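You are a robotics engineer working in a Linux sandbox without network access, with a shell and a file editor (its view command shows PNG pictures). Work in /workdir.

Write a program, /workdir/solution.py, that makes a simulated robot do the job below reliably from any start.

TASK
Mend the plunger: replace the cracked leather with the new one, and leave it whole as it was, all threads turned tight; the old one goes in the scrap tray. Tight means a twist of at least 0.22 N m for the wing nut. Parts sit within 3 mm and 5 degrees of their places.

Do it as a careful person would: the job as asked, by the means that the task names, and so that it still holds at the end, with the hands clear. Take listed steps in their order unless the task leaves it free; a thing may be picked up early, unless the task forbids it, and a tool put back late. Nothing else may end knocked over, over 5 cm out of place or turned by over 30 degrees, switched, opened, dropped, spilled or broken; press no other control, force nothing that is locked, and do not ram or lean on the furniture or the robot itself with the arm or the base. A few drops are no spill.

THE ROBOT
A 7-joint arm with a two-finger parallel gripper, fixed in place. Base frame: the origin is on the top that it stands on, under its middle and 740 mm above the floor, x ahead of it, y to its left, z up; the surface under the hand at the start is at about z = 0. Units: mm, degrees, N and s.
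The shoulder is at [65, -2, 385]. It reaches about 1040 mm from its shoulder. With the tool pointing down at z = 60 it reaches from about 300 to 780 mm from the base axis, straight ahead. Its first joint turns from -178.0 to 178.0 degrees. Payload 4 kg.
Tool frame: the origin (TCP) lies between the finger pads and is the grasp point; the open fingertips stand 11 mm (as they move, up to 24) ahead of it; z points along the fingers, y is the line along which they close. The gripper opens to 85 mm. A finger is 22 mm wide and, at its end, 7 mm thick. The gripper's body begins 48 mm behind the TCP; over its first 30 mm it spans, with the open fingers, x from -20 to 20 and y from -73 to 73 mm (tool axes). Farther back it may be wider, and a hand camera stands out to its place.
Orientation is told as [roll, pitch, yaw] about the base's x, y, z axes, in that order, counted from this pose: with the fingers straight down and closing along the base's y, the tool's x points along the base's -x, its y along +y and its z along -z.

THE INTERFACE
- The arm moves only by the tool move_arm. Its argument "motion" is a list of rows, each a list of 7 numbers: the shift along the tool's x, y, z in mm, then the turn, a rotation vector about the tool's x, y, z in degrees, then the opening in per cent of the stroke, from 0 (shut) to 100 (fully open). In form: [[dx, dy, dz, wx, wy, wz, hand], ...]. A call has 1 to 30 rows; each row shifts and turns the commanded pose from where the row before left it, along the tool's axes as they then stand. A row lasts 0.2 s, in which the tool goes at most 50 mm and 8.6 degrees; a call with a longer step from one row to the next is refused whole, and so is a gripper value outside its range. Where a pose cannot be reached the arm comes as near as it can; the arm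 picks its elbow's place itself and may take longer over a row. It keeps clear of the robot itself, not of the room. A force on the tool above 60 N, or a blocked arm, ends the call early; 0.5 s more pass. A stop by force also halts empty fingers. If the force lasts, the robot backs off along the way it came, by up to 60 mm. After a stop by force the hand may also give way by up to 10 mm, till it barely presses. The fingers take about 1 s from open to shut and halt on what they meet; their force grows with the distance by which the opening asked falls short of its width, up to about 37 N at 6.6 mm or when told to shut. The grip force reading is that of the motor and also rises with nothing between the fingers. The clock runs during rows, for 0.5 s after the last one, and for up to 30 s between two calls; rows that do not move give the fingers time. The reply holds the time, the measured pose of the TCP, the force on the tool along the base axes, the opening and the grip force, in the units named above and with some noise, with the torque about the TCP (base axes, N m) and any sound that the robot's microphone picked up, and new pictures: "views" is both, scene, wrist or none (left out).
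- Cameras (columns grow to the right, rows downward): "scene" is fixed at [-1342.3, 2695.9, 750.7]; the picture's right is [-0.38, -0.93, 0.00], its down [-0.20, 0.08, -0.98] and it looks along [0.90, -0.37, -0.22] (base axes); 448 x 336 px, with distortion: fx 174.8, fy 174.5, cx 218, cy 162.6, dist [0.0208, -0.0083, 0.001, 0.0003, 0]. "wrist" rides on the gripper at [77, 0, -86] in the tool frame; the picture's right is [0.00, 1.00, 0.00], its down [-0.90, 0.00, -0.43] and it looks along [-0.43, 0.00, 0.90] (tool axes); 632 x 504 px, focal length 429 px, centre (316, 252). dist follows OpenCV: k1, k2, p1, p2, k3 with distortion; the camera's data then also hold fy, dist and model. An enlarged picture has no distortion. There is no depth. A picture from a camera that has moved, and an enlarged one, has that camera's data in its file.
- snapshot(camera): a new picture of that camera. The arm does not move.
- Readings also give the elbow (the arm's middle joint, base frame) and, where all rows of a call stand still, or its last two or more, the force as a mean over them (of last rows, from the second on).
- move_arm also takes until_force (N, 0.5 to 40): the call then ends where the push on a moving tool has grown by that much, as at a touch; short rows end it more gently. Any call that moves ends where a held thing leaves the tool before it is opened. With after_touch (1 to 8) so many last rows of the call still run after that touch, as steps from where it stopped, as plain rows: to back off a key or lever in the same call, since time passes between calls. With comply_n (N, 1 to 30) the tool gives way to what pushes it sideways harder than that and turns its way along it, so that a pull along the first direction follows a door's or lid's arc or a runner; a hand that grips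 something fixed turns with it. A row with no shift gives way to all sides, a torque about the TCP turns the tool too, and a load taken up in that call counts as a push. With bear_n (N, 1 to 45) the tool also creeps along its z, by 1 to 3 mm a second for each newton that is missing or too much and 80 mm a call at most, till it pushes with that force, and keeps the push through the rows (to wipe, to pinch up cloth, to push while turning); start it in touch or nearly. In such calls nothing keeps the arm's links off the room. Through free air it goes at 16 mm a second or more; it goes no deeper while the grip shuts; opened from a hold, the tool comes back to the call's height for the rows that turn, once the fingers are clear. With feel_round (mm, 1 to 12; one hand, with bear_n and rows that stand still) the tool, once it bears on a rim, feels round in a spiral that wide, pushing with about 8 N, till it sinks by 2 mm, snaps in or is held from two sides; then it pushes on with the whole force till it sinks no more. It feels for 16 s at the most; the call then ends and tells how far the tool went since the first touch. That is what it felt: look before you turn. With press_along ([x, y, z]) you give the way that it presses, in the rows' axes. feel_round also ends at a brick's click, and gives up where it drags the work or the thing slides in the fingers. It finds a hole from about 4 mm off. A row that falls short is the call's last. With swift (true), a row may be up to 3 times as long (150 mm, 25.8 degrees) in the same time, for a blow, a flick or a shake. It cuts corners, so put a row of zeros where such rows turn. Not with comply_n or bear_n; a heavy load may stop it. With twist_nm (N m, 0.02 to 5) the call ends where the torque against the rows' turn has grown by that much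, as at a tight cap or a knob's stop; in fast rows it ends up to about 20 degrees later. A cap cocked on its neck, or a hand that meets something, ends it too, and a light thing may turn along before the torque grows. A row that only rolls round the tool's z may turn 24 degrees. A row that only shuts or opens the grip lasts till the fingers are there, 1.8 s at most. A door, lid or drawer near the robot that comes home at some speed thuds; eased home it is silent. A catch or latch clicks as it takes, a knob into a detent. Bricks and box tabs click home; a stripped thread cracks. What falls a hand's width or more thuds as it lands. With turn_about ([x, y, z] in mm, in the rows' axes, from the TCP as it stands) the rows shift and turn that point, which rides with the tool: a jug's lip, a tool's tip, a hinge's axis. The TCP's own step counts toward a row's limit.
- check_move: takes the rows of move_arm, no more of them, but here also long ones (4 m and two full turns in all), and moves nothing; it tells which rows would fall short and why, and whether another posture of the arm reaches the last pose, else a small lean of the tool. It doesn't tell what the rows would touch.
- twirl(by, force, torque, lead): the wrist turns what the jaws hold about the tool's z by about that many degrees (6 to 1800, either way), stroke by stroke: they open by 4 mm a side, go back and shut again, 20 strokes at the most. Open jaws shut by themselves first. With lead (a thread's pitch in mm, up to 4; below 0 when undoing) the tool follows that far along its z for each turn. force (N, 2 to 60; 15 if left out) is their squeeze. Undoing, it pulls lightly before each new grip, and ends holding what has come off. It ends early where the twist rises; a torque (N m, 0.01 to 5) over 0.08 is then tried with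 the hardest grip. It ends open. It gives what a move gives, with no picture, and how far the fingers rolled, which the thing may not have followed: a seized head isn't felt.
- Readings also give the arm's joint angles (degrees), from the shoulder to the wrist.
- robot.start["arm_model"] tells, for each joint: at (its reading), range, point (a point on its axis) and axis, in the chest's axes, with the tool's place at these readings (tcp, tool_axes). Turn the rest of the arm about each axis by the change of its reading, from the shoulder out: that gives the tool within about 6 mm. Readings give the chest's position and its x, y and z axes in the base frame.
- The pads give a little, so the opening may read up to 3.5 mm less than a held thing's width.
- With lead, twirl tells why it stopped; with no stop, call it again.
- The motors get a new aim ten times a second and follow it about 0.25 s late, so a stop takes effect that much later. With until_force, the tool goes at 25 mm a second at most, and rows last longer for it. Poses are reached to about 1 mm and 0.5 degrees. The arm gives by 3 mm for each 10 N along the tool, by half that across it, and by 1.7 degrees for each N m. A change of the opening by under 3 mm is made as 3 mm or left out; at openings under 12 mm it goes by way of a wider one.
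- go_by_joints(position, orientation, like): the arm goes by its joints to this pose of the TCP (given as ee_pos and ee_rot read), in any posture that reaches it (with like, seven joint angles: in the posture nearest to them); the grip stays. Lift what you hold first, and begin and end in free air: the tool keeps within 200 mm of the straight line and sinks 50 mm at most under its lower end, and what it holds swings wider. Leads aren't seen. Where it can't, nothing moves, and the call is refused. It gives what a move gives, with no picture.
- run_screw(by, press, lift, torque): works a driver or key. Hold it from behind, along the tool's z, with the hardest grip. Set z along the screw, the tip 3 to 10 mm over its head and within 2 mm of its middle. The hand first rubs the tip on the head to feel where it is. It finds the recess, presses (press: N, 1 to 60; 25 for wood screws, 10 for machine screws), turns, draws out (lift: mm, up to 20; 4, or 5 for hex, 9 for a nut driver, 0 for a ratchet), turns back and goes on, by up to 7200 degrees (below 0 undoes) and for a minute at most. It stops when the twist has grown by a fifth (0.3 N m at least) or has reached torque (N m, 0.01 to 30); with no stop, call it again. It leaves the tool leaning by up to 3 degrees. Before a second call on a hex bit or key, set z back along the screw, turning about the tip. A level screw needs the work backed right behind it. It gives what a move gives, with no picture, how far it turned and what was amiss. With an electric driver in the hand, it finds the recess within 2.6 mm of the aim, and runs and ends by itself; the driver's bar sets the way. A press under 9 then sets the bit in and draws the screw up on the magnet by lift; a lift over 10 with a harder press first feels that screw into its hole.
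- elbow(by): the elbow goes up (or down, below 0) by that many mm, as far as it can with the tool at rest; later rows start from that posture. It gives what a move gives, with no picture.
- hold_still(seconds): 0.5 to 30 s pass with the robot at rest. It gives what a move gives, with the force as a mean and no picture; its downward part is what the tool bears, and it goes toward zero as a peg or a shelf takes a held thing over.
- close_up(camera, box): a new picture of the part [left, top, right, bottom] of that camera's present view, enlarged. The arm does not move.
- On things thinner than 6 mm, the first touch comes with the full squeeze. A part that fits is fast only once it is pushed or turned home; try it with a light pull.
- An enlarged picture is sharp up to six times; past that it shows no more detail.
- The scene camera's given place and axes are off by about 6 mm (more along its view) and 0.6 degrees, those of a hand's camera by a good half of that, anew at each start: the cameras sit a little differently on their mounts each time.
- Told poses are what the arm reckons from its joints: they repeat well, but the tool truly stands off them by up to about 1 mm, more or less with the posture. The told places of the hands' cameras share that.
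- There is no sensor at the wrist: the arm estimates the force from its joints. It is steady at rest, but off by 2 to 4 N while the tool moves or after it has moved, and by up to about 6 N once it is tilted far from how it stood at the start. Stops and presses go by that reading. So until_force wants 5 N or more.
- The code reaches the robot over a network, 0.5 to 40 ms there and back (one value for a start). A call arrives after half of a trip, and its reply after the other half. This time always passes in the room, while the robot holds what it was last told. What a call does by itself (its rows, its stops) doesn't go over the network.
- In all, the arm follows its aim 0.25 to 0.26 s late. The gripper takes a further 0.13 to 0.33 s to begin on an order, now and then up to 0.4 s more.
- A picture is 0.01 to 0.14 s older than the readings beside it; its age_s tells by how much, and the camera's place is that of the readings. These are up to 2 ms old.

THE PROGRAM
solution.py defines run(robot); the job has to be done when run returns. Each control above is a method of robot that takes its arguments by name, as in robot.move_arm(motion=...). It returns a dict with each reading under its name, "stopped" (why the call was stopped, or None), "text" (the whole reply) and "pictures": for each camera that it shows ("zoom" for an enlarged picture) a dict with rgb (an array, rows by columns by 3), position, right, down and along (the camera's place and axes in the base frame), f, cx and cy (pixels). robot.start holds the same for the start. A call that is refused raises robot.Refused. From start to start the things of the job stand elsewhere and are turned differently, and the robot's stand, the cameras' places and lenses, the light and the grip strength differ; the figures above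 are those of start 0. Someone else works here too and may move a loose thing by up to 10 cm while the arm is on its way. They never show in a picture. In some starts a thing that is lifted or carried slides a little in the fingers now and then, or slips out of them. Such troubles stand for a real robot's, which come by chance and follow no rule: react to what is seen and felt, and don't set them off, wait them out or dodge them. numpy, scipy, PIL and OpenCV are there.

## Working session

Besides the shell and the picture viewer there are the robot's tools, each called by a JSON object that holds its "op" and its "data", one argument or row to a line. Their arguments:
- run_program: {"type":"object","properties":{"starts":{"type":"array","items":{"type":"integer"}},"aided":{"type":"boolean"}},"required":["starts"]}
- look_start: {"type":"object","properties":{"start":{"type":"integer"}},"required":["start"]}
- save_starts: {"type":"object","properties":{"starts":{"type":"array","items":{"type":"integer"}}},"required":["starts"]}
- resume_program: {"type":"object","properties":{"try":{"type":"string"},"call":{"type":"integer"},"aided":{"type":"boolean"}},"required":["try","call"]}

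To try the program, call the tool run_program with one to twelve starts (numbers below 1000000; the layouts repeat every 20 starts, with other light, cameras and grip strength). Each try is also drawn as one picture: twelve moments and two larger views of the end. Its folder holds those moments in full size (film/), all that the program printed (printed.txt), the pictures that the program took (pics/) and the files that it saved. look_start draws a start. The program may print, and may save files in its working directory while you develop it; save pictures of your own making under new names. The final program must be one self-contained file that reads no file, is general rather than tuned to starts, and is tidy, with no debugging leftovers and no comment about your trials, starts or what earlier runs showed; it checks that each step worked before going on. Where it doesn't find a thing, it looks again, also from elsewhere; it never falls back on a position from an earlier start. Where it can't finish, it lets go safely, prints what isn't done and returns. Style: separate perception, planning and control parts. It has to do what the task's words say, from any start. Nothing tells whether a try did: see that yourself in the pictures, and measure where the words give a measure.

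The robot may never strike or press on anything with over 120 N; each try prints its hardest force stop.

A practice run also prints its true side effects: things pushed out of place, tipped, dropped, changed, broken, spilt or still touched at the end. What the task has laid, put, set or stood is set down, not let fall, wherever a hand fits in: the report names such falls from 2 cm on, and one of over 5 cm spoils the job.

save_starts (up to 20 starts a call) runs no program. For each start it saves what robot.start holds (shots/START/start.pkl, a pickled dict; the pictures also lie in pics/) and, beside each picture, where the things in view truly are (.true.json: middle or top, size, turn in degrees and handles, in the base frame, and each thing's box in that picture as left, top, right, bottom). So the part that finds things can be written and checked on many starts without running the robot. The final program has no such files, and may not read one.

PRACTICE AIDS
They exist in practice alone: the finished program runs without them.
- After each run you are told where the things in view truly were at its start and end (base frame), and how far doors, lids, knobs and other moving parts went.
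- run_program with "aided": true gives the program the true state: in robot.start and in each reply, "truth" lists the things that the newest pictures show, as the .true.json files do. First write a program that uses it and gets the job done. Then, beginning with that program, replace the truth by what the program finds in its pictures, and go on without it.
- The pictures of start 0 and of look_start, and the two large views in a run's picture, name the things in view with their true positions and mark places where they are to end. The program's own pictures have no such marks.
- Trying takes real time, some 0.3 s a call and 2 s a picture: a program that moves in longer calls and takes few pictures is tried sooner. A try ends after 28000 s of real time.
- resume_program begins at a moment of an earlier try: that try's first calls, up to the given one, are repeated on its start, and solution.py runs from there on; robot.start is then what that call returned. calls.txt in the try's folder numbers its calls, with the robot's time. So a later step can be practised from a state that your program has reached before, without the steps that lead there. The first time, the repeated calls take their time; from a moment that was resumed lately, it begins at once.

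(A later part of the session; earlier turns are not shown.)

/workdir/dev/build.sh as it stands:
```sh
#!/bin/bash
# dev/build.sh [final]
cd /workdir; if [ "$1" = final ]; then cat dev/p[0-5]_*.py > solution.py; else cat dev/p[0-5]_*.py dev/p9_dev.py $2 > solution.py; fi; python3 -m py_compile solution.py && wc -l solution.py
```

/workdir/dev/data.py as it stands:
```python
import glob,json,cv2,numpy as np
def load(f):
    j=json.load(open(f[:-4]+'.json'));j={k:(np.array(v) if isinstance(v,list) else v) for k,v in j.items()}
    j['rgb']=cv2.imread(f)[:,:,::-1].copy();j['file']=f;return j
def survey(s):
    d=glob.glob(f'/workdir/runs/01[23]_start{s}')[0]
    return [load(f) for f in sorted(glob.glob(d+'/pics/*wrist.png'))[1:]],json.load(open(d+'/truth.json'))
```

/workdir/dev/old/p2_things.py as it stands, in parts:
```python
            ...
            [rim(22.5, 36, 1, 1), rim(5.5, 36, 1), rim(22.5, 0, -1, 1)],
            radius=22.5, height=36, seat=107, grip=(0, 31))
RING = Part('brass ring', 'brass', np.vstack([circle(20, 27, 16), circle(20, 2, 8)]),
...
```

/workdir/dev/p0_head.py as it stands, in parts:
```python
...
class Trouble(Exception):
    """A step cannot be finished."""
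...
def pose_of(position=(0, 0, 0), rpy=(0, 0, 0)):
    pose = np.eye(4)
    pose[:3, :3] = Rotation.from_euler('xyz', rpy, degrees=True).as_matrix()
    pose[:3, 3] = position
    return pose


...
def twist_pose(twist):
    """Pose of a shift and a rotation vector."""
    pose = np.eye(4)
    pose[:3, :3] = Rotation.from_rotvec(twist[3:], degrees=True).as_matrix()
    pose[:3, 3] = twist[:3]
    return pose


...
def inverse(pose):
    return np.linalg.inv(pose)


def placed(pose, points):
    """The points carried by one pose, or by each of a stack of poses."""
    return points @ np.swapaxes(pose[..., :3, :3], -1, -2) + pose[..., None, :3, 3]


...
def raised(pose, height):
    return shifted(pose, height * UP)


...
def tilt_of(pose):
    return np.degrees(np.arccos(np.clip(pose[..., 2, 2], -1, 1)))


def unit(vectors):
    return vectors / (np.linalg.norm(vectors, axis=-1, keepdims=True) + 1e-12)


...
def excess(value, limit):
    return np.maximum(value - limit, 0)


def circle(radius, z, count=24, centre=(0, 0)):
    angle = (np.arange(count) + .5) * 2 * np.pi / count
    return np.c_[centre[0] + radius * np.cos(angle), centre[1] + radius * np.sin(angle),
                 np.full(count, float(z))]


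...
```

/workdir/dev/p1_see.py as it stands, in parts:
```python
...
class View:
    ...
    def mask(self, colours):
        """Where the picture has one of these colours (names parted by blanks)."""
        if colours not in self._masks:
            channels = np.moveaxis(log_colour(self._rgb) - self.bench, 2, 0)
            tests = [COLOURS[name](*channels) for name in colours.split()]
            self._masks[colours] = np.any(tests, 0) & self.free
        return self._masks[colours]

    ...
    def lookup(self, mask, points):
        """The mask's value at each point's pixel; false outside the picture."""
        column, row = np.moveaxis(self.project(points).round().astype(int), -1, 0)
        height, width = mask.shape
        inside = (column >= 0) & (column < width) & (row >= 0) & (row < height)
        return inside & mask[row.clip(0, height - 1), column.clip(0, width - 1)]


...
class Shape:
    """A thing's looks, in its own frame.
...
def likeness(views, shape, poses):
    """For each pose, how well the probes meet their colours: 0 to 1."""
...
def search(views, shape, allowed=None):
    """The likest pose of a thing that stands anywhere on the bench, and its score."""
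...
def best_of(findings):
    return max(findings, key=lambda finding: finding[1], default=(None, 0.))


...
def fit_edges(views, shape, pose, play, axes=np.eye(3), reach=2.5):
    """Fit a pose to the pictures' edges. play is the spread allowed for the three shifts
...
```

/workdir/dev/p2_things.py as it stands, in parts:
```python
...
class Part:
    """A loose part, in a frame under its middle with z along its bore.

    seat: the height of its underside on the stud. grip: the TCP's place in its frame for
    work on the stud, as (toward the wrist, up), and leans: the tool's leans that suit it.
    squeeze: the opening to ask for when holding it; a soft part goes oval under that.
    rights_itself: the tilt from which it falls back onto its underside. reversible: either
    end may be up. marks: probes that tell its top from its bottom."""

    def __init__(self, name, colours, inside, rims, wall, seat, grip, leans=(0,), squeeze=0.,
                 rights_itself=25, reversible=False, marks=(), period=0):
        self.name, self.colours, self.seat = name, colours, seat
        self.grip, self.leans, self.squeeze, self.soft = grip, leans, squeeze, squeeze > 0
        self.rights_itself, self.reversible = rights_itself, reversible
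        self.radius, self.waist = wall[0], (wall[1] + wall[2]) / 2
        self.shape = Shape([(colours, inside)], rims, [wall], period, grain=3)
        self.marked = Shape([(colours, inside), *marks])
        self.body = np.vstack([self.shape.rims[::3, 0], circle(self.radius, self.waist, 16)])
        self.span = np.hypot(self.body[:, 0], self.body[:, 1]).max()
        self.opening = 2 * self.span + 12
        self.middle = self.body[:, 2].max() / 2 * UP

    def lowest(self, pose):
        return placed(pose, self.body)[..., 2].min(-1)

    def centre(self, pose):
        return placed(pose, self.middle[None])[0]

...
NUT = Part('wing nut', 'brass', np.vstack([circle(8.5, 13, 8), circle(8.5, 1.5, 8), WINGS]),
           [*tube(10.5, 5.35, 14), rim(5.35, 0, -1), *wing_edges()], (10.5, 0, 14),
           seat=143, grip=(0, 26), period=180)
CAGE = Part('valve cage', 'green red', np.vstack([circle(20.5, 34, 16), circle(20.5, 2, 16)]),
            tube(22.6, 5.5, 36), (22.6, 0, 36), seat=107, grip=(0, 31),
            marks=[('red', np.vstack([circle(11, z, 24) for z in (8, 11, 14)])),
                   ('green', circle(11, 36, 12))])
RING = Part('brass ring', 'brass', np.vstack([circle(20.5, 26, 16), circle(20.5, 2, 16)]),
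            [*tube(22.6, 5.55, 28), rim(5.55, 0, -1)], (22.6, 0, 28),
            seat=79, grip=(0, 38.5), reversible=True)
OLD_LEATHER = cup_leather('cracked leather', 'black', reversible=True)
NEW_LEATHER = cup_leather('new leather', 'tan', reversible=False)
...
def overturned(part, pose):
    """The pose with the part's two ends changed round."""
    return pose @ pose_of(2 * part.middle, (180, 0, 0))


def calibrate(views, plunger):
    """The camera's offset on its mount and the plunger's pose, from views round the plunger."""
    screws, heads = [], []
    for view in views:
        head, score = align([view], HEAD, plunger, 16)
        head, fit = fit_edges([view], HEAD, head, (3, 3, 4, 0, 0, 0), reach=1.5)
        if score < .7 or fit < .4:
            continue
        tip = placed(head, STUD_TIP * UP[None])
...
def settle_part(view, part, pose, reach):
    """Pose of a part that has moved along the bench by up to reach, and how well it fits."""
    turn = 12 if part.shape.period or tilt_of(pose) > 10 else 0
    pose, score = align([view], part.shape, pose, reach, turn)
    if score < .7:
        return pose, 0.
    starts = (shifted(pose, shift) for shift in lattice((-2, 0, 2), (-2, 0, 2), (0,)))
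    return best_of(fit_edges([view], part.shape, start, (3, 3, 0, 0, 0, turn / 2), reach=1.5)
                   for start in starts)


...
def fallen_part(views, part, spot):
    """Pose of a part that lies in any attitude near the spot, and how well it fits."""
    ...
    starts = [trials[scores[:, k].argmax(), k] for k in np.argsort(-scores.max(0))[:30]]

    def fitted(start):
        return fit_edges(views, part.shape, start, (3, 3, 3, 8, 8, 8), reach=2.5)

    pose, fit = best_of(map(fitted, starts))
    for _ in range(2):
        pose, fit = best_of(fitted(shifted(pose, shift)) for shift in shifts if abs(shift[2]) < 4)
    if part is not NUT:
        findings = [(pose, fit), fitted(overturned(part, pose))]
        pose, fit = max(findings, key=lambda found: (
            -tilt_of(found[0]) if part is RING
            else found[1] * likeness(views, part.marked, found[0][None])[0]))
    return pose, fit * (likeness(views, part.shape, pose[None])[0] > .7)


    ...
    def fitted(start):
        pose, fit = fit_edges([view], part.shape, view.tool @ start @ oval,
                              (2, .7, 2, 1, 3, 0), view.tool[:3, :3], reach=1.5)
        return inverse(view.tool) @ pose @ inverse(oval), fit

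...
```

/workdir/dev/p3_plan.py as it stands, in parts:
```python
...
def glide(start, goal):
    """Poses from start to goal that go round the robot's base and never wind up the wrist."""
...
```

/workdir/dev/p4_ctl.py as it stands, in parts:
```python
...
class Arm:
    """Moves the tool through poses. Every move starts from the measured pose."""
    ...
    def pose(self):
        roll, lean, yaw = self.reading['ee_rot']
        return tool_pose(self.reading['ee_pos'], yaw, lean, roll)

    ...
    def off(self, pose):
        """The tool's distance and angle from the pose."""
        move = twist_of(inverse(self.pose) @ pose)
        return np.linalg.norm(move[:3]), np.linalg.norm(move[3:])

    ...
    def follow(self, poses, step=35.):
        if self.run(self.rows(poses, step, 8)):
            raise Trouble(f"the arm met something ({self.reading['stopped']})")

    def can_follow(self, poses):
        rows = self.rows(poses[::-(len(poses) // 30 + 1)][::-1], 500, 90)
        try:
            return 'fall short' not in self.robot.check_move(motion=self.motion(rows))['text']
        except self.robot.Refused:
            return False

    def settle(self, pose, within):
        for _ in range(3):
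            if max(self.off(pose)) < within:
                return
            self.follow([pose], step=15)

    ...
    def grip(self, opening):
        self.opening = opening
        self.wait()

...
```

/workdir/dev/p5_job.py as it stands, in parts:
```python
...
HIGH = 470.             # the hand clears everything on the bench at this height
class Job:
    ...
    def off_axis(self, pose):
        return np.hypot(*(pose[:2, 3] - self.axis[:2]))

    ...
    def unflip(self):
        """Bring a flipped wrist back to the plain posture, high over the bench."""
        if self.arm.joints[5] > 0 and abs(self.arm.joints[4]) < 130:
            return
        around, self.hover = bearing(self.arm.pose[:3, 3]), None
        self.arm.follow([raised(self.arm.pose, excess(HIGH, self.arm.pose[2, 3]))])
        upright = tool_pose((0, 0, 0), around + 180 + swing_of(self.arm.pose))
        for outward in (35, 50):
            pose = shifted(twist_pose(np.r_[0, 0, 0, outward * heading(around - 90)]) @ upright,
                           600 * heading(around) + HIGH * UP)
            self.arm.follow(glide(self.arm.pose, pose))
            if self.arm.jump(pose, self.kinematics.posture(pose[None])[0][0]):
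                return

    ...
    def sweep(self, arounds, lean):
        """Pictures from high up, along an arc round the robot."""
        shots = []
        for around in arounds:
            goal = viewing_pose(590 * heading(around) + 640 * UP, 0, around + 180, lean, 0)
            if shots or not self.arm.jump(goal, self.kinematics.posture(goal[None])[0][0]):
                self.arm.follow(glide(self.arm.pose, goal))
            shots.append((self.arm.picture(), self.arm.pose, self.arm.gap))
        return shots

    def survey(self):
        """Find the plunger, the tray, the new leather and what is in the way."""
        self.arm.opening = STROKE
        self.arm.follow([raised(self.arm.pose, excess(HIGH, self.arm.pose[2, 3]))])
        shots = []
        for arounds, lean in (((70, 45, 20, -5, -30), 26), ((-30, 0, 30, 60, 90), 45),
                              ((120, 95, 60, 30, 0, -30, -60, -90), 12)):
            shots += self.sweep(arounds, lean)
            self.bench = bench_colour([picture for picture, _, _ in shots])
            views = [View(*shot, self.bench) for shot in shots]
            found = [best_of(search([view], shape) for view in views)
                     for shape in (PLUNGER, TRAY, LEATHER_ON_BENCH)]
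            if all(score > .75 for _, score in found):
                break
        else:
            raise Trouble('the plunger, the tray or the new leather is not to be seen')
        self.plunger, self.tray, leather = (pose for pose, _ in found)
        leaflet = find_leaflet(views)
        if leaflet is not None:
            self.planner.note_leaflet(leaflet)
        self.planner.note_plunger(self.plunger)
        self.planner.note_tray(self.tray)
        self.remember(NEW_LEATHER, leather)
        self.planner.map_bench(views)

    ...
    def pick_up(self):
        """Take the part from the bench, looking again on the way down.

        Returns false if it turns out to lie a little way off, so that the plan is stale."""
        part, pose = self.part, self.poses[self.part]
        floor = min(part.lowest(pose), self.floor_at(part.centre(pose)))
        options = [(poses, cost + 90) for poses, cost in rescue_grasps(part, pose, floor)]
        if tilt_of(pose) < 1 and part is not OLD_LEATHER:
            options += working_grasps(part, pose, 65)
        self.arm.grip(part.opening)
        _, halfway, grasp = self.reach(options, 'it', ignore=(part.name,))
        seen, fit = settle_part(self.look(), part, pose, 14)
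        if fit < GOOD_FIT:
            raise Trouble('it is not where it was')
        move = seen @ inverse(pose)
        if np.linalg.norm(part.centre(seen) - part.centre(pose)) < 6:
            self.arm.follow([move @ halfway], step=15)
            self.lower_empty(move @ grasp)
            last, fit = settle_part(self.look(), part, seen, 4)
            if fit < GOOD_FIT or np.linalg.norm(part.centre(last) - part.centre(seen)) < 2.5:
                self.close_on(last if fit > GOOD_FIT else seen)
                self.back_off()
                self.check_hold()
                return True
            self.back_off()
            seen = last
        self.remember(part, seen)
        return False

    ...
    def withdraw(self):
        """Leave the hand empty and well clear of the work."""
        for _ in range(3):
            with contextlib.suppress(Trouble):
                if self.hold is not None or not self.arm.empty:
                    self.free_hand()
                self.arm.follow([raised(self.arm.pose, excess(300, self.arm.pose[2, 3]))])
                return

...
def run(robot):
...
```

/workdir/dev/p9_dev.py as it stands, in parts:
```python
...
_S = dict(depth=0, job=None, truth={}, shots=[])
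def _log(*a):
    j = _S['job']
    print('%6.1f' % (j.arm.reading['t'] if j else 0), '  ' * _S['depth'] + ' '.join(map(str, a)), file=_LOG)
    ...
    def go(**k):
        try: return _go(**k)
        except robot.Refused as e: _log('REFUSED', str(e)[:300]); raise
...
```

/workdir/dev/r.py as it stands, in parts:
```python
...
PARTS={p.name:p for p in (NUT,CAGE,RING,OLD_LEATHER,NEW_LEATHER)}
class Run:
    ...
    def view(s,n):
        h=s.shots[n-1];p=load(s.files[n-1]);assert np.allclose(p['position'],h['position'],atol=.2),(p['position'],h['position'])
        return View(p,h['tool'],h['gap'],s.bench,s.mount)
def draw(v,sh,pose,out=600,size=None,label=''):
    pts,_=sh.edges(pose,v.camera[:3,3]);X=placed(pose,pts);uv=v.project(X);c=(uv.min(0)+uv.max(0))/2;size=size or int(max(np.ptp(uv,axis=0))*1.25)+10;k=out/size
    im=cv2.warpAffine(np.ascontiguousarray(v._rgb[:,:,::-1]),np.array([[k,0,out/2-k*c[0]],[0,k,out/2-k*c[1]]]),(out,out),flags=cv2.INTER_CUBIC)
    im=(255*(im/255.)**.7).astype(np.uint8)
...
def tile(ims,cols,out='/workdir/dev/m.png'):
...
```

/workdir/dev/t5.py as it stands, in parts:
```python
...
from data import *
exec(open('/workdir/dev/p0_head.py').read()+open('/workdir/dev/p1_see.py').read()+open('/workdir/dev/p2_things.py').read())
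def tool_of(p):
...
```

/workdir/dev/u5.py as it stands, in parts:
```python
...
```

View /workdir/dev/m.png

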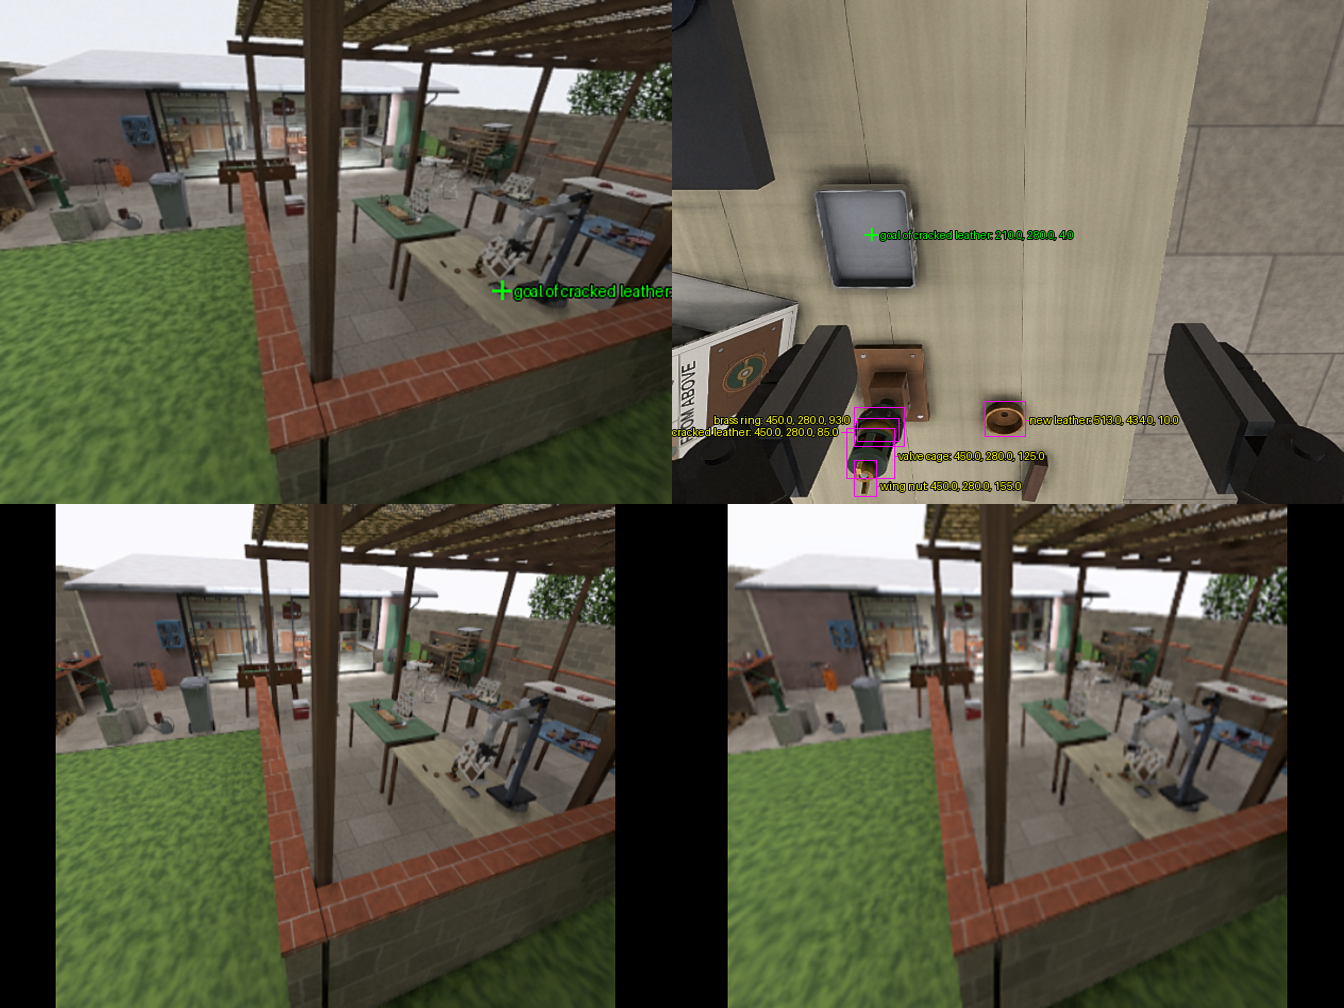

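```bash
cd /workdir; python3 - <<'E'
p='dev/p4_ctl.py';s=open(p).read()
s=s.replace('''    def settle(self''','''    def go_toward(self, goal):
        """Glide toward the goal, as far as the arm can go."""
        route = glide(self.pose, goal)
        while route and not self.can_follow(route):
            route.pop()
        self.follow(route)

    def rise(self, height):
        self.go_toward(raised(self.pose, excess(height, self.pose[2, 3])))

    def settle(self''')
s=s.replace('''        except self.robot.Refused:
            return False
        return True
''','''        except self.robot.Refused:
            return False
        return max(self.off(pose)) < 5
''')
open(p,'w').write(s)
p='dev/p5_job.py';s=open(p).read()
s=s.replace("self.arm.follow([raised(self.arm.pose, excess(HIGH, self.arm.pose[2, 3]))])","self.arm.rise(HIGH)")
s=s.replace("self.arm.follow([raised(self.arm.pose, excess(300, self.arm.pose[2, 3]))])","self.arm.rise(300)")
s=s.replace("""                self.arm.follow(glide(self.arm.pose, goal))
            shots""","""                self.arm.go_toward(goal)
            shots""")
s=s.replace("            self.arm.follow(glide(self.arm.pose, pose))\n","            self.arm.go_toward(pose)\n")
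s=s.replace("((70, 45, 20, -5, -30), 26)","((45, 70, 20, -5, -30), 26)")
open(p,'w').write(s)
E
awk '$1>384 && $1<560' runs/024_start26/log.txt | grep -E '= |approach|grip|> add|remember' | sed -E 's/ F\[.*gap/ gap/; s/ +/ /g' | cut -c1-200
```

```text
 384.7 = part_on_stud #53 brass ring (P([449.89 329.33 79.15] tilt 0.0 yaw 1), 0.78) TRUE [450.0, 329.0] z0 79.0 yaw 180.0 tilt 0 0.0s
 384.7 > remember brass ring P([449.89 329.33 79.15] tilt 0.0 yaw 1) 
 384.7 > add valve cage
 385.8 grip 57.20 -> None [449.2, 329.7, 217.7] [0.2, -0.3, -143.7] gap 57.2/0 J[27, 41, -23, 88, 18, 55, -19]
 390.8 = settle_part #54 valve cage (P([387. 343.7 46.15] tilt 179.6 yaw -173), 0.51) TRUE [384.0, 347.0] z0 12.0 yaw -114.0 tilt 180 0.1s
 393.8 approach P([382.42 345.75 43.92] tilt 146.0 yaw 157) -> False [382.3, 347.0, 44.4] [0.4, -33.6, -23.0] gap 57.2/0 J[52, 62, -24, 105, 82, 56, 19]
 395.9 = settle_part #55 valve cage (P([388.38 341.88 46.15] tilt 179.6 yaw -170), 0.00) TRUE [384.0, 347.0] z0 12.0 yaw -114.0 tilt 180 0.0s
 398.0 grip 0.00 -> None [382.2, 345.6, 44.2] [0.4, -33.6, -23.0] gap 44.5/32 J[52, 62, -24, 105, 82, 56, 19]
 399.9 = part_in_hand #56 valve cage (P([-4.5 -0.24 -0.51] tilt 34.9 yaw -35), 0.76) slide [1.2, 0.9, -0.2, -1.7] world P([384.99 344.02 107.22] tilt 178.8 yaw -173) TRUE [383.0, 345.0] z0 72.0 yaw -1
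 411.3 = part_in_hand #57 valve cage (P([-2.71 0.68 -1.78] tilt 30.5 yaw -34), 0.87) slide [-3.2, 2.7, 0.7, -3.0] world P([314.69 461.02 91.65] tilt 93.4 yaw 48) TRUE [329.0, 452.0] z0 67.0 yaw 54.0 t
 415.0 approach P([318.15 459.37 19.85] tilt 120.0 yaw -36) -> True [318.1, 460.1, 23.8] [-0.3, 60.0, 143.5] gap 44.5/32 J[94, 86, 18, 56, 30, 79, -139]
 416.4 grip 57.20 -> None [318.1, 460.1, 23.8] [-0.3, 60.0, 143.5] gap 57.7/0 J[94, 86, 18, 56, 30, 79, -139]
 420.0 grip 85.00 -> None [318.2, 459.5, 93.5] [-0.3, 60.0, 143.5] gap 85.3/0 J[94, 78, 19, 62, 31, 79, -137]
 422.2 = spots_of #58 valve cage [[336.42 446.75 15. ]] TRUE [328.0, 450.0] z0 -3.0 yaw 54.0 tilt 90 0.0s
 431.3 = fallen_part #61 valve cage (P([313.22 459.51 23.88] tilt 90.3 yaw 144), 0.69) TRUE [328.0, 450.0] z0 -3.0 yaw 54.0 tilt 90 0.9s
 431.3 > remember valve cage P([313.22 459.51 23.88] tilt 90.3 yaw 144) 
 431.3 > add valve cage
 433.8 grip 57.20 -> None [352.9, 408.7, 131.6] [0.1, -9.9, 113.1] gap 57.2/0 J[47, 44, -2, 100, -13, 33, -105]
 446.2 = settle_part #62 valve cage (P([313.56 460.87 22.72] tilt 90.3 yaw 144), 0.74) TRUE [328.0, 450.0] z0 -3.0 yaw 54.0 tilt 90 0.1s
 449.1 approach P([331.15 448.31 32.59] tilt 154.0 yaw 144) -> False [331.2, 448.2, 32.6] [0.0, 25.8, -35.6] gap 57.2/0 J[38, 63, -10, 87, -27, 39, 124]
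 449.1 = settle_part #63 valve cage (P([313.39 460.55 22.72] tilt 90.3 yaw 143), 0.65) TRUE [328.0, 450.0] z0 -3.0 yaw 54.0 tilt 90 0.0s
 451.1 grip 0.00 -> None [331.2, 448.2, 33.1] [0.0, 25.8, -35.6] gap 44.7/32 J[38, 63, -10, 87, -27, 39, 124]
 452.8 = part_in_hand #64 valve cage (P([14.9 -0.43 19.36] tilt 116.1 yaw -178), 0.82) slide [-0.5, -0.1, -0.8, 0.6] world P([312.89 459.97 81.75] tilt 89.7 yaw -109) TRUE [328.0, 449.0] z0 56.0 yaw 5
 458.1 = part_in_hand #65 valve cage (P([13.8 -0.54 20.17] tilt 116.3 yaw -178), 0.72) slide [-0.8, -1.2, -0.9, 1.4] world P([325.36 453.04 73.77] tilt 23.9 yaw -37) TRUE [330.0, 450.0] z0 63.0 yaw 61
 461.6 approach P([322.65 456.26 29.28] tilt 140.0 yaw 144) -> True [323.2, 456.6, 33.3] [-0.2, -40.3, -36.4] gap 44.7/33 J[97, 75, 34, 73, 3, 56, 61]
 463.0 grip 57.20 -> None [323.1, 456.5, 33.3] [-0.2, -40.3, -36.0] gap 58.0/0 J[97, 75, 34, 74, 3, 55, 61]
 466.6 grip 85.00 -> None [322.9, 457.0, 98.1] [-0.2, -40.3, -35.9] gap 84.8/0 J[97, 68, 34, 76, 6, 59, 63]
 469.3 = spots_of #66 valve cage [[320.01 455.51 15. ]] TRUE [318.0, 460.0] z0 0.0 yaw 53.0 tilt 0 0.0s
 477.6 = fallen_part #69 valve cage (P([317.2 459.74 36.18] tilt 179.3 yaw -0), 0.67) TRUE [318.0, 460.0] z0 0.0 yaw 53.0 tilt 0 1.0s
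 477.6 > remember valve cage P([317.2 459.74 36.18] tilt 179.3 yaw -0) 
 477.6 > add valve cage
 480.3 grip 57.20 -> None [361.1, 452.1, 132.2] [0.0, -10.0, 174.8] gap 58.0/0 J[62, 53, 20, 79, -28, 59, -38]
 483.0 = settle_part #70 valve cage (P([316.76 459.35 36.29] tilt 179.3 yaw -0), 0.68) TRUE [318.0, 460.0] z0 0.0 yaw 53.0 tilt 0 0.1s
 486.0 approach P([319.05 463.69 28.01] tilt 146.0 yaw 60) -> False [319.0, 463.1, 28.4] [-0.1, -34.1, -120.5] gap 58.0/0 J[62, 85, 8, 30, -8, 99, 2]
 487.4 = settle_part #71 valve cage (P([316.99 459.03 36.29] tilt 179.3 yaw 2), 0.70) TRUE [318.0, 460.0] z0 0.0 yaw 53.0 tilt 0 0.1s
 489.6 grip 0.00 -> None [319.5, 463.8, 28.3] [-0.3, -34.1, -120.1] gap 44.5/32 J[62, 86, 8, 29, -8, 100, 2]
 491.3 = part_in_hand #72 valve cage (P([-8.89 0.49 -3.95] tilt 33.8 yaw 62), 0.90) slide [-0.0, 0.1, 0.3, -0.4] world P([316.16 458.89 95.55] tilt 179.5 yaw 2) TRUE [317.0, 460.0] z0 59.0 yaw 53.0 ti
 499.0 = part_in_hand #73 valve cage (P([-6.59 0.48 -3.86] tilt 33.8 yaw 62), 0.91) slide [-0.1, 2.4, 0.3, -0.3] world P([305.86 478.49 89.37] tilt 90.0 yaw -124) TRUE [320.0, 469.0] z0 64.0 yaw -126.
 502.2 approach P([311.05 476.61 21.96] tilt 124.0 yaw -34) -> True [311.1, 476.6, 25.9] [0.2, 56.0, 145.7] gap 44.5/32 J[90, 83, 10, 56, 37, 78, -141]
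 503.5 grip 57.20 -> None [311.0, 476.6, 25.9] [0.2, 56.0, 145.7] gap 57.7/0 J[90, 83, 10, 56, 37, 78, -141]
 506.8 grip 85.00 -> None [311.1, 476.3, 93.8] [0.2, 56.0, 145.7] gap 85.3/0 J[91, 75, 10, 62, 37, 80, -139]
 508.9 = spots_of #74 valve cage [[329.57 466.96 15. ]] TRUE [319.0, 471.0] z0 -2.0 yaw -125.0 tilt 90 0.0s
 518.4 = fallen_part #77 valve cage (P([333.79 459.66 23.64] tilt 90.0 yaw -46), 0.64) TRUE [319.0, 471.0] z0 -2.0 yaw -125.0 tilt 90 0.9s
 518.4 > remember valve cage P([333.79 459.66 23.64] tilt 90.0 yaw -46) 
 518.4 > add valve cage
 521.0 grip 57.20 -> None [347.0, 429.1, 131.7] [0.1, -10.0, 114.7] gap 57.2/0 J[54, 45, 5, 97, -22, 36, -98]
 528.7 = settle_part #78 valve cage (P([334.47 459.82 22.6 ] tilt 90.0 yaw -46), 0.86) TRUE [319.0, 471.0] z0 -2.0 yaw -125.0 tilt 90 0.0s
 531.7 approach P([315.45 472.77 32.37] tilt 146.0 yaw 146) -> False [316.2, 473.3, 33.2] [0.2, -33.7, -34.4] gap 57.2/0 J[69, 70, -18, 74, 54, 66, 32]
 533.1 = settle_part #79 valve cage (P([331.75 462.38 22.6 ] tilt 90.0 yaw -57), 0.00) TRUE [319.0, 471.0] z0 -2.0 yaw -125.0 tilt 90 0.0s
 535.2 grip 0.00 -> None [315.9, 472.7, 32.6] [-0.2, -34.3, -34.2] gap 44.5/33 J[70, 70, -18, 74, 54, 67, 32]
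 537.0 = part_in_hand #80 valve cage (P([-13.03 -0.79 21.46] tilt 124.2 yaw 1), 0.83) slide [-0.1, 0.0, -0.8, 0.5] world P([334.42 459.24 81.91] tilt 90.1 yaw 20) TRUE [319.0, 470.0] z0 57.0 yaw -124.
 547.6 = part_in_hand #81 valve cage (P([-13.05 0.41 25.07] tilt 124.9 yaw 0), 0.87) slide [0.6, -0.0, 0.4, 4.1] world P([322.65 477.49 62.64] tilt 0.8 yaw -34) TRUE [321.0, 479.0] z0 63.0 yaw 137.0 t
 551.3 approach P([309.43 487.5 21.73] tilt 126.0 yaw -34) -> True [309.1, 487.8, 25.1] [-0.2, 54.4, 146.1] gap 44.5/31 J[94, 83, 18, 56, 28, 75, -136]
 552.6 grip 57.20 -> None [308.9, 487.4, 25.2] [0.1, 54.0, 146.3] gap 57.7/0 J[94, 83, 18, 56, 28, 74, -136]
 554.5 = settle_part #82 valve cage (P([318.6 479.98 -0. ] tilt 0.0 yaw -34), 0.86) TRUE [318.0, 481.0] z0 0.0 yaw 137.0 tilt 0 0.1s
 554.5 > remember valve cage P([318.6 479.98 -0. ] tilt 0.0 yaw -34) 
 554.5 > add valve cage
 555.8 grip 57.20 -> None [309.2, 486.9, 87.2] [0.1, 54.0, 146.3] gap 57.7/0 J[94, 76, 19, 61, 28, 76, -133]
```

```bash
cd /workdir; cat > dev/w4.py <<'E'
import sys;sys.path.insert(0,'dev')
from r import *
from u5 import crop
E
cat > dev/w4.py <<'E'
import sys;sys.path.insert(0,'dev')
from r import *
R=Run('024_start26');ims=[]
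def dr(n,pose):
    v=R.view(n);im=draw(v,CAGE.shape,pose,330,label='%d %.2f %.2f'%(n,likeness([v],CAGE.marked,pose[None])[0],likeness([v],CAGE.marked,overturned(CAGE,pose)[None])[0]));return im
up=pose_of((317.2,459.7,0))
ims+=[dr(n,up) for n in (67,68,69,70)]
inv=pose_of((384,347,48),(180,0,0))
ims+=[dr(n,inv) for n in (30,31,32,54)]
ly=pose_of((313.2,459.5,22.7),(0,90,-36))
ims+=[dr(n,ly) for n in (59,60,61,62)]
tile(ims,4)
E
python3 dev/w4.py
```

```text
(no output)
```

View /workdir/dev/m.png

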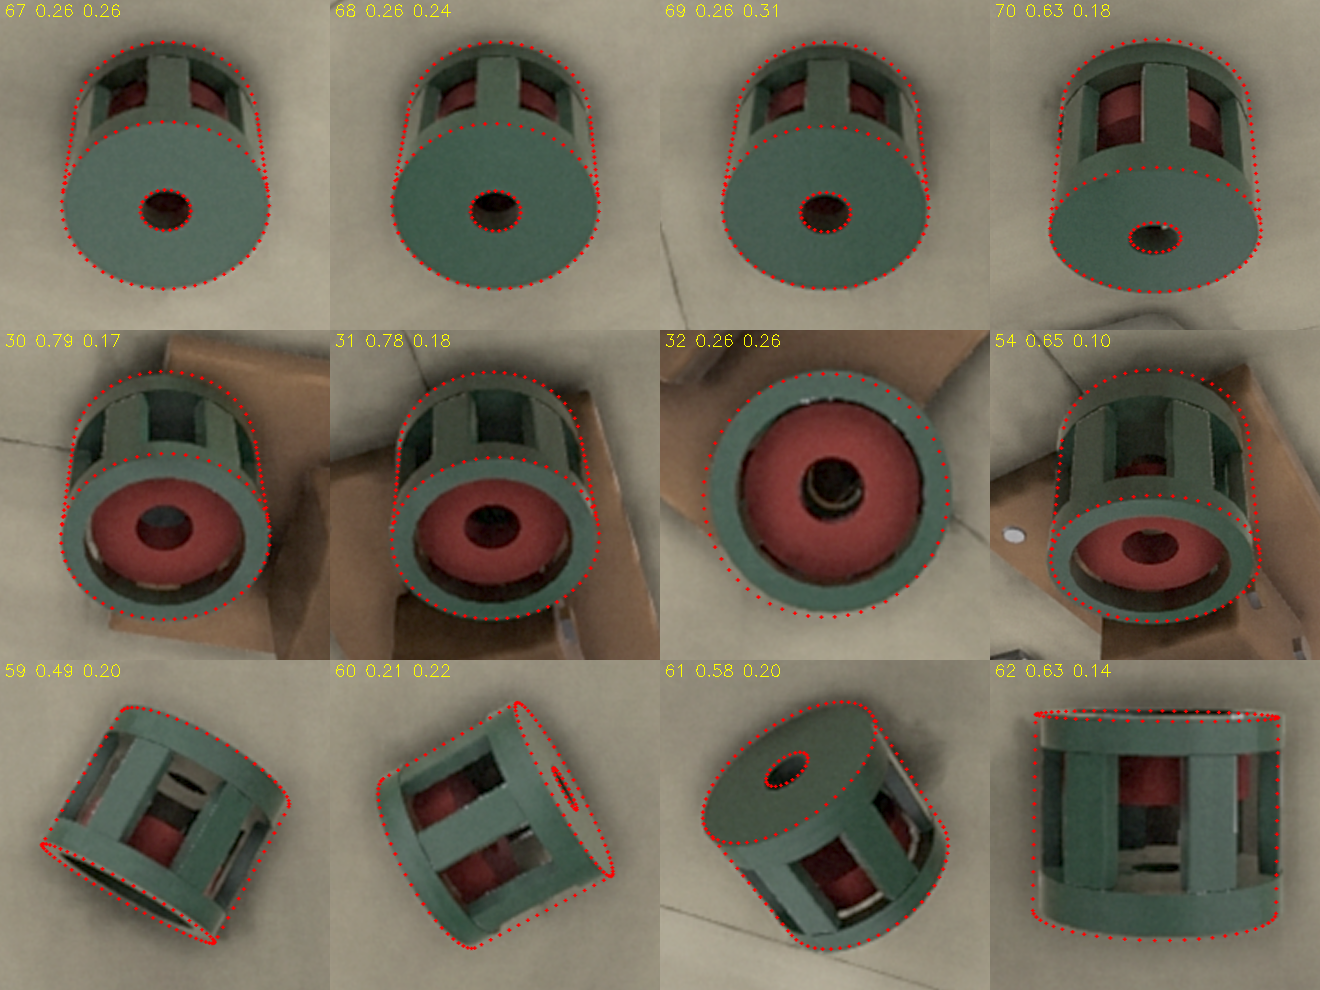

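```bash
cd /workdir; python3 - <<'E'
p='dev/p2_things.py';s=open(p).read()
s=s.replace('''    end may be up. marks: probes that tell its top from its bottom."""''','''    end may be up."""''')
s=s.replace("rights_itself=25, reversible=False, marks=(), period=0):","rights_itself=25, reversible=False, period=0):")
s=s.replace("        self.marked = Shape([(colours, inside), *marks])\n","")
s=s.replace('''seat=107, grip=(0, 31),
            marks=[('red', np.vstack([circle(11, z, 24) for z in (8, 11, 14)])),
                   ('green', circle(11, 36, 12))])''','''seat=107, grip=(0, 31))''')
s=s.replace('''def calibrate(views''','''def cage_as_seen(views, pose):
    """The cage's pose, overturned if need be: its top is closed, its bottom shows the valve."""
    evidence = 0.
    for view, (end, z) in itertools.product(views, ((1, 36), (-1, 0))):
        face = placed(pose, circle(12, z))
        facing = excess(end * pose[:3, 2] @ unit(view.eye - face.mean(0)), .25)
        green, red = (view.lookup(view.mask(colour), face).mean() for colour in ('green', 'red'))
        evidence += end * facing * (green - 2 * red)
    return overturned(CAGE, pose) if evidence < -.02 else pose


def calibrate(views''')
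s=s.replace('''    return best_of(fit_edges([view], part.shape, start, (3, 3, 0, 0, 0, turn / 2), reach=1.5)
                   for start in starts)
''','''    pose, fit = best_of(fit_edges([view], part.shape, start, (3, 3, 0, 0, 0, turn / 2), reach=1.5)
                        for start in starts)
    return cage_as_seen([view], pose) if part is CAGE else pose, fit
''')
a=s.index("    if part is not NUT:\n        findings");b=s.index("    return pose, fit * (likeness(views, part.shape, pose[None])[0] > .7)")
s=s[:a]+'''    pose, fit = best_of([(pose, fit), fitted(overturned(part, pose))])
    if part is CAGE:
        pose = cage_as_seen(views, pose)
'''+s[b:]
open(p,'w').write(s)
p='dev/p5_job.py';s=open(p).read()
s=s.replace("        if np.linalg.norm(part.centre(seen) - part.centre(pose)) < 6:","        if np.linalg.norm(part.centre(seen) - part.centre(pose)) < 6 and tilt_of(move) < 5:")
s=s.replace("Returns false if it turns out to lie a little way off, so that the plan is stale.","Returns false if it turns out to lie otherwise, so that the plan is stale.")
open(p,'w').write(s)
E
cat dev/u7.py | head -40
cat > dev/w5.py <<'E'
import sys,re;sys.path.insert(0,'dev')
from r import *
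bad=0;tot=0;ev=[]
for d in sorted(glob.glob('/workdir/runs/02[24]_*')):
    R=Run(d.split('/')[-1])
    for l in open(d+'/log.txt'):
        m=re.search(r'fallen_part #(\d+) (\w+ \w+) \(P\(\[(.*?)\] tilt ([\d.]+).*TRUE \[(.*?)\] z0 (\S+) yaw (\S+) tilt (\d+)',l)
        if not m: continue
        n=int(m[1]);part=PARTS[m[2]];vs=[R.view(k) for k in (n-2,n-1,n)]
        c=np.r_[eval(m[5]),15]
        p,f=fallen_part(vs,part,c)
        print(d[-7:],n,part.name,'t%.0f f%.2f'%(tilt_of(p),f),'true',m[8],'axis',p[:3,2].round(1),'yaw',m[7],[int(tilt_of(inverse(p)@cage_as_seen([v],overturned(CAGE,p)))<90) for v in vs] if part is CAGE else '',[int(tilt_of(inverse(p)@cage_as_seen([v],p))<90) for v in vs] if part is CAGE else '')
E
python3 dev/w5.py
```

```text
from u5 import *
import time,re
ims=[]
for d in sys.argv[1:]:
    R=Run(d);L=open(R.d+'/log.txt').read()
    for m in re.finditer(r"FELL (\w+ \w+) .* shot (\d+)",L):
        name=m[1];n=int(m[2]);P=PARTS[name];t=R.shot(n)['truth'][name];c=np.array(t['centre'])
        sp=spots_of(R.view(n),P);d=np.linalg.norm(sp[:,:2]-c[:2],axis=1) if len(sp) else np.array([999])
        vs=[int(x) for x in re.findall('VIEW '+name+r' (\d+)',L)]
        vs=[R.view(k) for k in (vs if len(vs)>1 else vs+[n])]
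        t0=time.time();pose,fit=fallen_part(vs,P,c*(1,1,0)+(6,-6,15))
        if pose is None: print(R.d[-7:],name,'none');continue
        print(R.d[-7:],name,'spots',len(sp),'off %.0f'%d.min(),'| fit %.2f'%fit,'like %.2f'%likeness(vs,P.shape,pose[None])[0],'err',P.centre(pose)-c,'tilt %.0f'%tilt_of(pose),t['tilt'],'low %.1f'%P.lowest(pose),'%.1fs'%(time.time()-t0))
        ims.append(draw(vs[0],P.shape,pose,300))
tile(ims,6)
_start1 34 valve cage t0 f0.76 true 0 axis [-0.  0.  1.] yaw 6.0 [1, 1, 1] [1, 1, 1]
start10 60 valve cage t90 f0.61 true 90 axis [ 1.  -0.1 -0. ] yaw -98.0 [0, 0, 0] [1, 1, 1]
start10 68 valve cage t90 f0.73 true 90 axis [ 0.3 -0.9 -0. ] yaw -162.0 [0, 1, 0] [1, 1, 1]
_start5 32 valve cage t0 f0.66 true 0 axis [0. 0. 1.] yaw 152.0 [1, 1, 1] [1, 1, 1]
_start8 44 new leather t1 f0.79 true 0 axis [-0. -0.  1.] yaw 146.0  
start24 44 cracked leather t1 f0.81 true 0 axis [-0. -0.  1.] yaw 21.0  
start24 49 cracked leather t0 f0.74 true 0 axis [ 0. -0.  1.] yaw 21.0  
start24 54 cracked leather t1 f0.81 true 0 axis [-0. -0.  1.] yaw 21.0  
start24 59 cracked leather t0 f0.79 true 0 axis [-0.  0.  1.] yaw 21.0  
start26 32 valve cage t180 f0.75 true 180 axis [ 0.  0. -1.] yaw -114.0 [1, 1, 1] [1, 1, 1]
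start26 61 valve cage t90 f0.68 true 90 axis [ 0.8 -0.6 -0. ] yaw 54.0 [0, 0, 1] [1, 1, 1]
start26 69 valve cage t0 f0.74 true 0 axis [ 0. -0.  1.] yaw 53.0 [1, 1, 1] [1, 1, 1]
start26 77 valve cage t90 f0.63 true 90 axis [-0.8  0.6 -0. ] yaw -125.0 [0, 0, 1] [1, 1, 1]
start27 60 valve cage t2 f0.66 true 0 axis [0. 0. 1.] yaw -161.0 [1, 1, 1] [1, 1, 1]
start29 58 valve cage t0 f0.66 true 0 axis [-0.  0.  1.] yaw 167.0 [1, 1, 1] [1, 1, 1]
start37 51 brass ring t3 f0.63 true 0 axis [0. 0. 1.] yaw -155.0  
```

```bash
cd /workdir; python3 - <<'E'
p='dev/p2_things.py';s=open(p).read()
a=s.index('def cage_as_seen');b=s.index('def calibrate')
s=s[:a]+'''def cage_as_seen(views, pose):
    """The cage's pose, overturned if need be: its top is closed and green, while the red
    valve shows at its open bottom and low in its windows."""
    evidence = 0.
    for view, (end, z) in itertools.product(views, ((1, 36), (-1, 0))):
        face, inner = (placed(pose, circle(12, z - end * depth)) for depth in (0, 11))
        facing = excess(end * pose[:3, 2] @ unit(view.eye - face.mean(0)), .25)
        green, red, valve = (view.lookup(view.mask(colour), points).mean() for colour, points
                             in (('green', face), ('red', face), ('red', inner)))
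        evidence += end * (facing * (green - 2 * red) - .3 * valve)
    return overturned(CAGE, pose) if evidence < -.02 else pose


'''+s[b:]
open(p,'w').write(s)
E
python3 dev/w5.py | grep cage; grep -E 'settle_part|fallen' runs/022_start10/log.txt | grep cage | cut -c1-170
```

```text
_start1 34 valve cage t0 f0.76 true 0 axis [-0.  0.  1.] yaw 6.0 [1, 1, 1] [1, 1, 1]
start10 60 valve cage t90 f0.61 true 90 axis [ 1.  -0.1 -0. ] yaw -98.0 [1, 1, 1] [1, 1, 1]
start10 68 valve cage t90 f0.73 true 90 axis [ 0.3 -0.9 -0. ] yaw -162.0 [1, 1, 1] [1, 1, 1]
_start5 32 valve cage t0 f0.66 true 0 axis [0. 0. 1.] yaw 152.0 [1, 1, 1] [1, 1, 1]
start26 32 valve cage t180 f0.75 true 180 axis [ 0.  0. -1.] yaw -114.0 [1, 1, 1] [1, 1, 1]
start26 61 valve cage t90 f0.68 true 90 axis [ 0.8 -0.6 -0. ] yaw 54.0 [1, 1, 1] [1, 1, 1]
start26 69 valve cage t0 f0.74 true 0 axis [ 0. -0.  1.] yaw 53.0 [1, 1, 1] [1, 1, 1]
start26 77 valve cage t90 f0.63 true 90 axis [-0.8  0.6 -0. ] yaw -125.0 [1, 1, 1] [1, 1, 1]
start27 60 valve cage t2 f0.66 true 0 axis [0. 0. 1.] yaw -161.0 [1, 1, 1] [1, 1, 1]
start29 58 valve cage t0 f0.66 true 0 axis [-0.  0.  1.] yaw 167.0 [1, 1, 1] [1, 1, 1]
 240.8       = settle_part #31 valve cage (P([670.65 190.04  -0.  ] tilt 0.0 yaw -171), 0.80)  TRUE [671.0, 191.0] z0 0.0 yaw 8.0 tilt 0 0.1s
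 412.9     = settle_part #54 valve cage (P([670.71 190.1   -0.  ] tilt 0.0 yaw -171), 0.85)  TRUE [671.0, 191.0] z0 0.0 yaw 8.0 tilt 0 0.1s
 416.1     = settle_part #55 valve cage (P([670.27 189.95   0.  ] tilt 0.0 yaw -171), 0.73)  TRUE [671.0, 191.0] z0 0.0 yaw 8.0 tilt 0 0.1s
 442.9   = fallen_part #60 valve cage (P([730.8  191.09  22.56] tilt 90.2 yaw 152), 0.62)  TRUE [749.0, 190.0] z0 -3.0 yaw -98.0 tilt 90 1.1s
 447.9     = settle_part #61 valve cage (P([730.52 191.36  22.66] tilt 90.2 yaw 152), 0.78)  TRUE [749.0, 190.0] z0 -3.0 yaw -98.0 tilt 90 0.1s
 451.6     = settle_part #62 valve cage (P([730.82 191.11  22.66] tilt 90.2 yaw 152), 0.68)  TRUE [749.0, 190.0] z0 -3.0 yaw -98.0 tilt 90 0.1s
 478.7   = fallen_part #68 valve cage (P([673.2  238.28  22.88] tilt 90.8 yaw 107), 0.73)  TRUE [680.0, 221.0] z0 -2.0 yaw -162.0 tilt 90 1.0s
 484.5     = settle_part #69 valve cage (P([673.36 238.5   23.09] tilt 90.8 yaw 107), 0.76)  TRUE [680.0, 221.0] z0 -2.0 yaw -162.0 tilt 90 0.1s
 487.4     = settle_part #70 valve cage (P([672.76 239.12  23.09] tilt 90.8 yaw 108), 0.52)  TRUE [680.0, 221.0] z0 -2.0 yaw -162.0 tilt 90 0.1s
 509.9       = settle_part #73 valve cage (P([680.43 218.62  -0.  ] tilt 0.0 yaw 78), 0.87)  TRUE [681.0, 218.0] z0 0.0 yaw 73.0 tilt 0 0.0s
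 516.5     = settle_part #74 valve cage (P([679.96 217.53  -0.  ] tilt 0.0 yaw 78), 0.79)  TRUE [681.0, 218.0] z0 0.0 yaw 73.0 tilt 0 0.0s
 519.7     = settle_part #75 valve cage (P([679.38 217.38   0.  ] tilt 0.0 yaw 78), 0.80)  TRUE [681.0, 218.0] z0 0.0 yaw 73.0 tilt 0 0.0s
```

```bash
cd /workdir; cat > dev/x5.py <<'E'


# fault injection (practice only)
_follow = Arm.follow
_I = dict(todo=None)
def _f(self, poses, step=35.):
    j = _S['job']
    if _I['todo'] is None:
        r = self.robot.start
        _I['rng'] = rng = np.random.default_rng(int(abs(r['ee_pos'][0] * 10 + r['pictures']['wrist']['rgb'].sum())))
        names = [p.name for p in (NUT, CAGE, RING, OLD_LEATHER, NEW_LEATHER)]
        _I['todo'] = {n: rng.integers(0, 3 if 'leather' in n else 6) for n in rng.choice(names, 3, replace=False, p=(.27, .12, .17, .2, .24))}
    rng, todo = _I['rng'], _I['todo']
    if j.hold is not None and j.part.name in todo and poses and self.off(poses[-1])[0] > 30:
        todo[j.part.name] -= 1
        if todo[j.part.name] < 0:
            del todo[j.part.name]
            rows = self.rows(poses, 12, 8)
            k = rng.integers(len(rows) // 3, len(rows)) + 1
            self.run(rows[:k])
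            low = j.part.lowest(self.pose @ j.hold)
            if (low > 165 or low > 50 and j.off_axis(self.pose) > 120) and rng.random() < .7:
                t = rng.normal(size=3) * (1, 1, 0); t = unit(t) * rng.uniform(10, 30)
                self.run(self.rows([self.pose @ twist_pose(np.r_[0, 0, 0, t])], 30, 8))
            keep = self.opening
            self.grip(keep + 70 if keep < 15 else 70); self.grip(keep)
            print('DROP', j.part.name, (self.pose @ j.hold)[:3, 3].round(), '%.0f' % j.off_axis(self.pose @ j.hold))
            _log('DROP', j.part.name)
            raise Trouble('it slipped out of the fingers')
    return _follow(self, poses, step)
Arm.follow = _f
E
dev/build.sh dev dev/x5.py; grep -h -B3 'slipped' runs/0[12]*/printed.txt 2>/dev/null | grep -o 'with the [a-z]* [a-z]*: it slipped' | sort | uniq -c
```

```text
1835 solution.py
      1 with the brass ring: it slipped
      6 with the valve cage: it slipped
```

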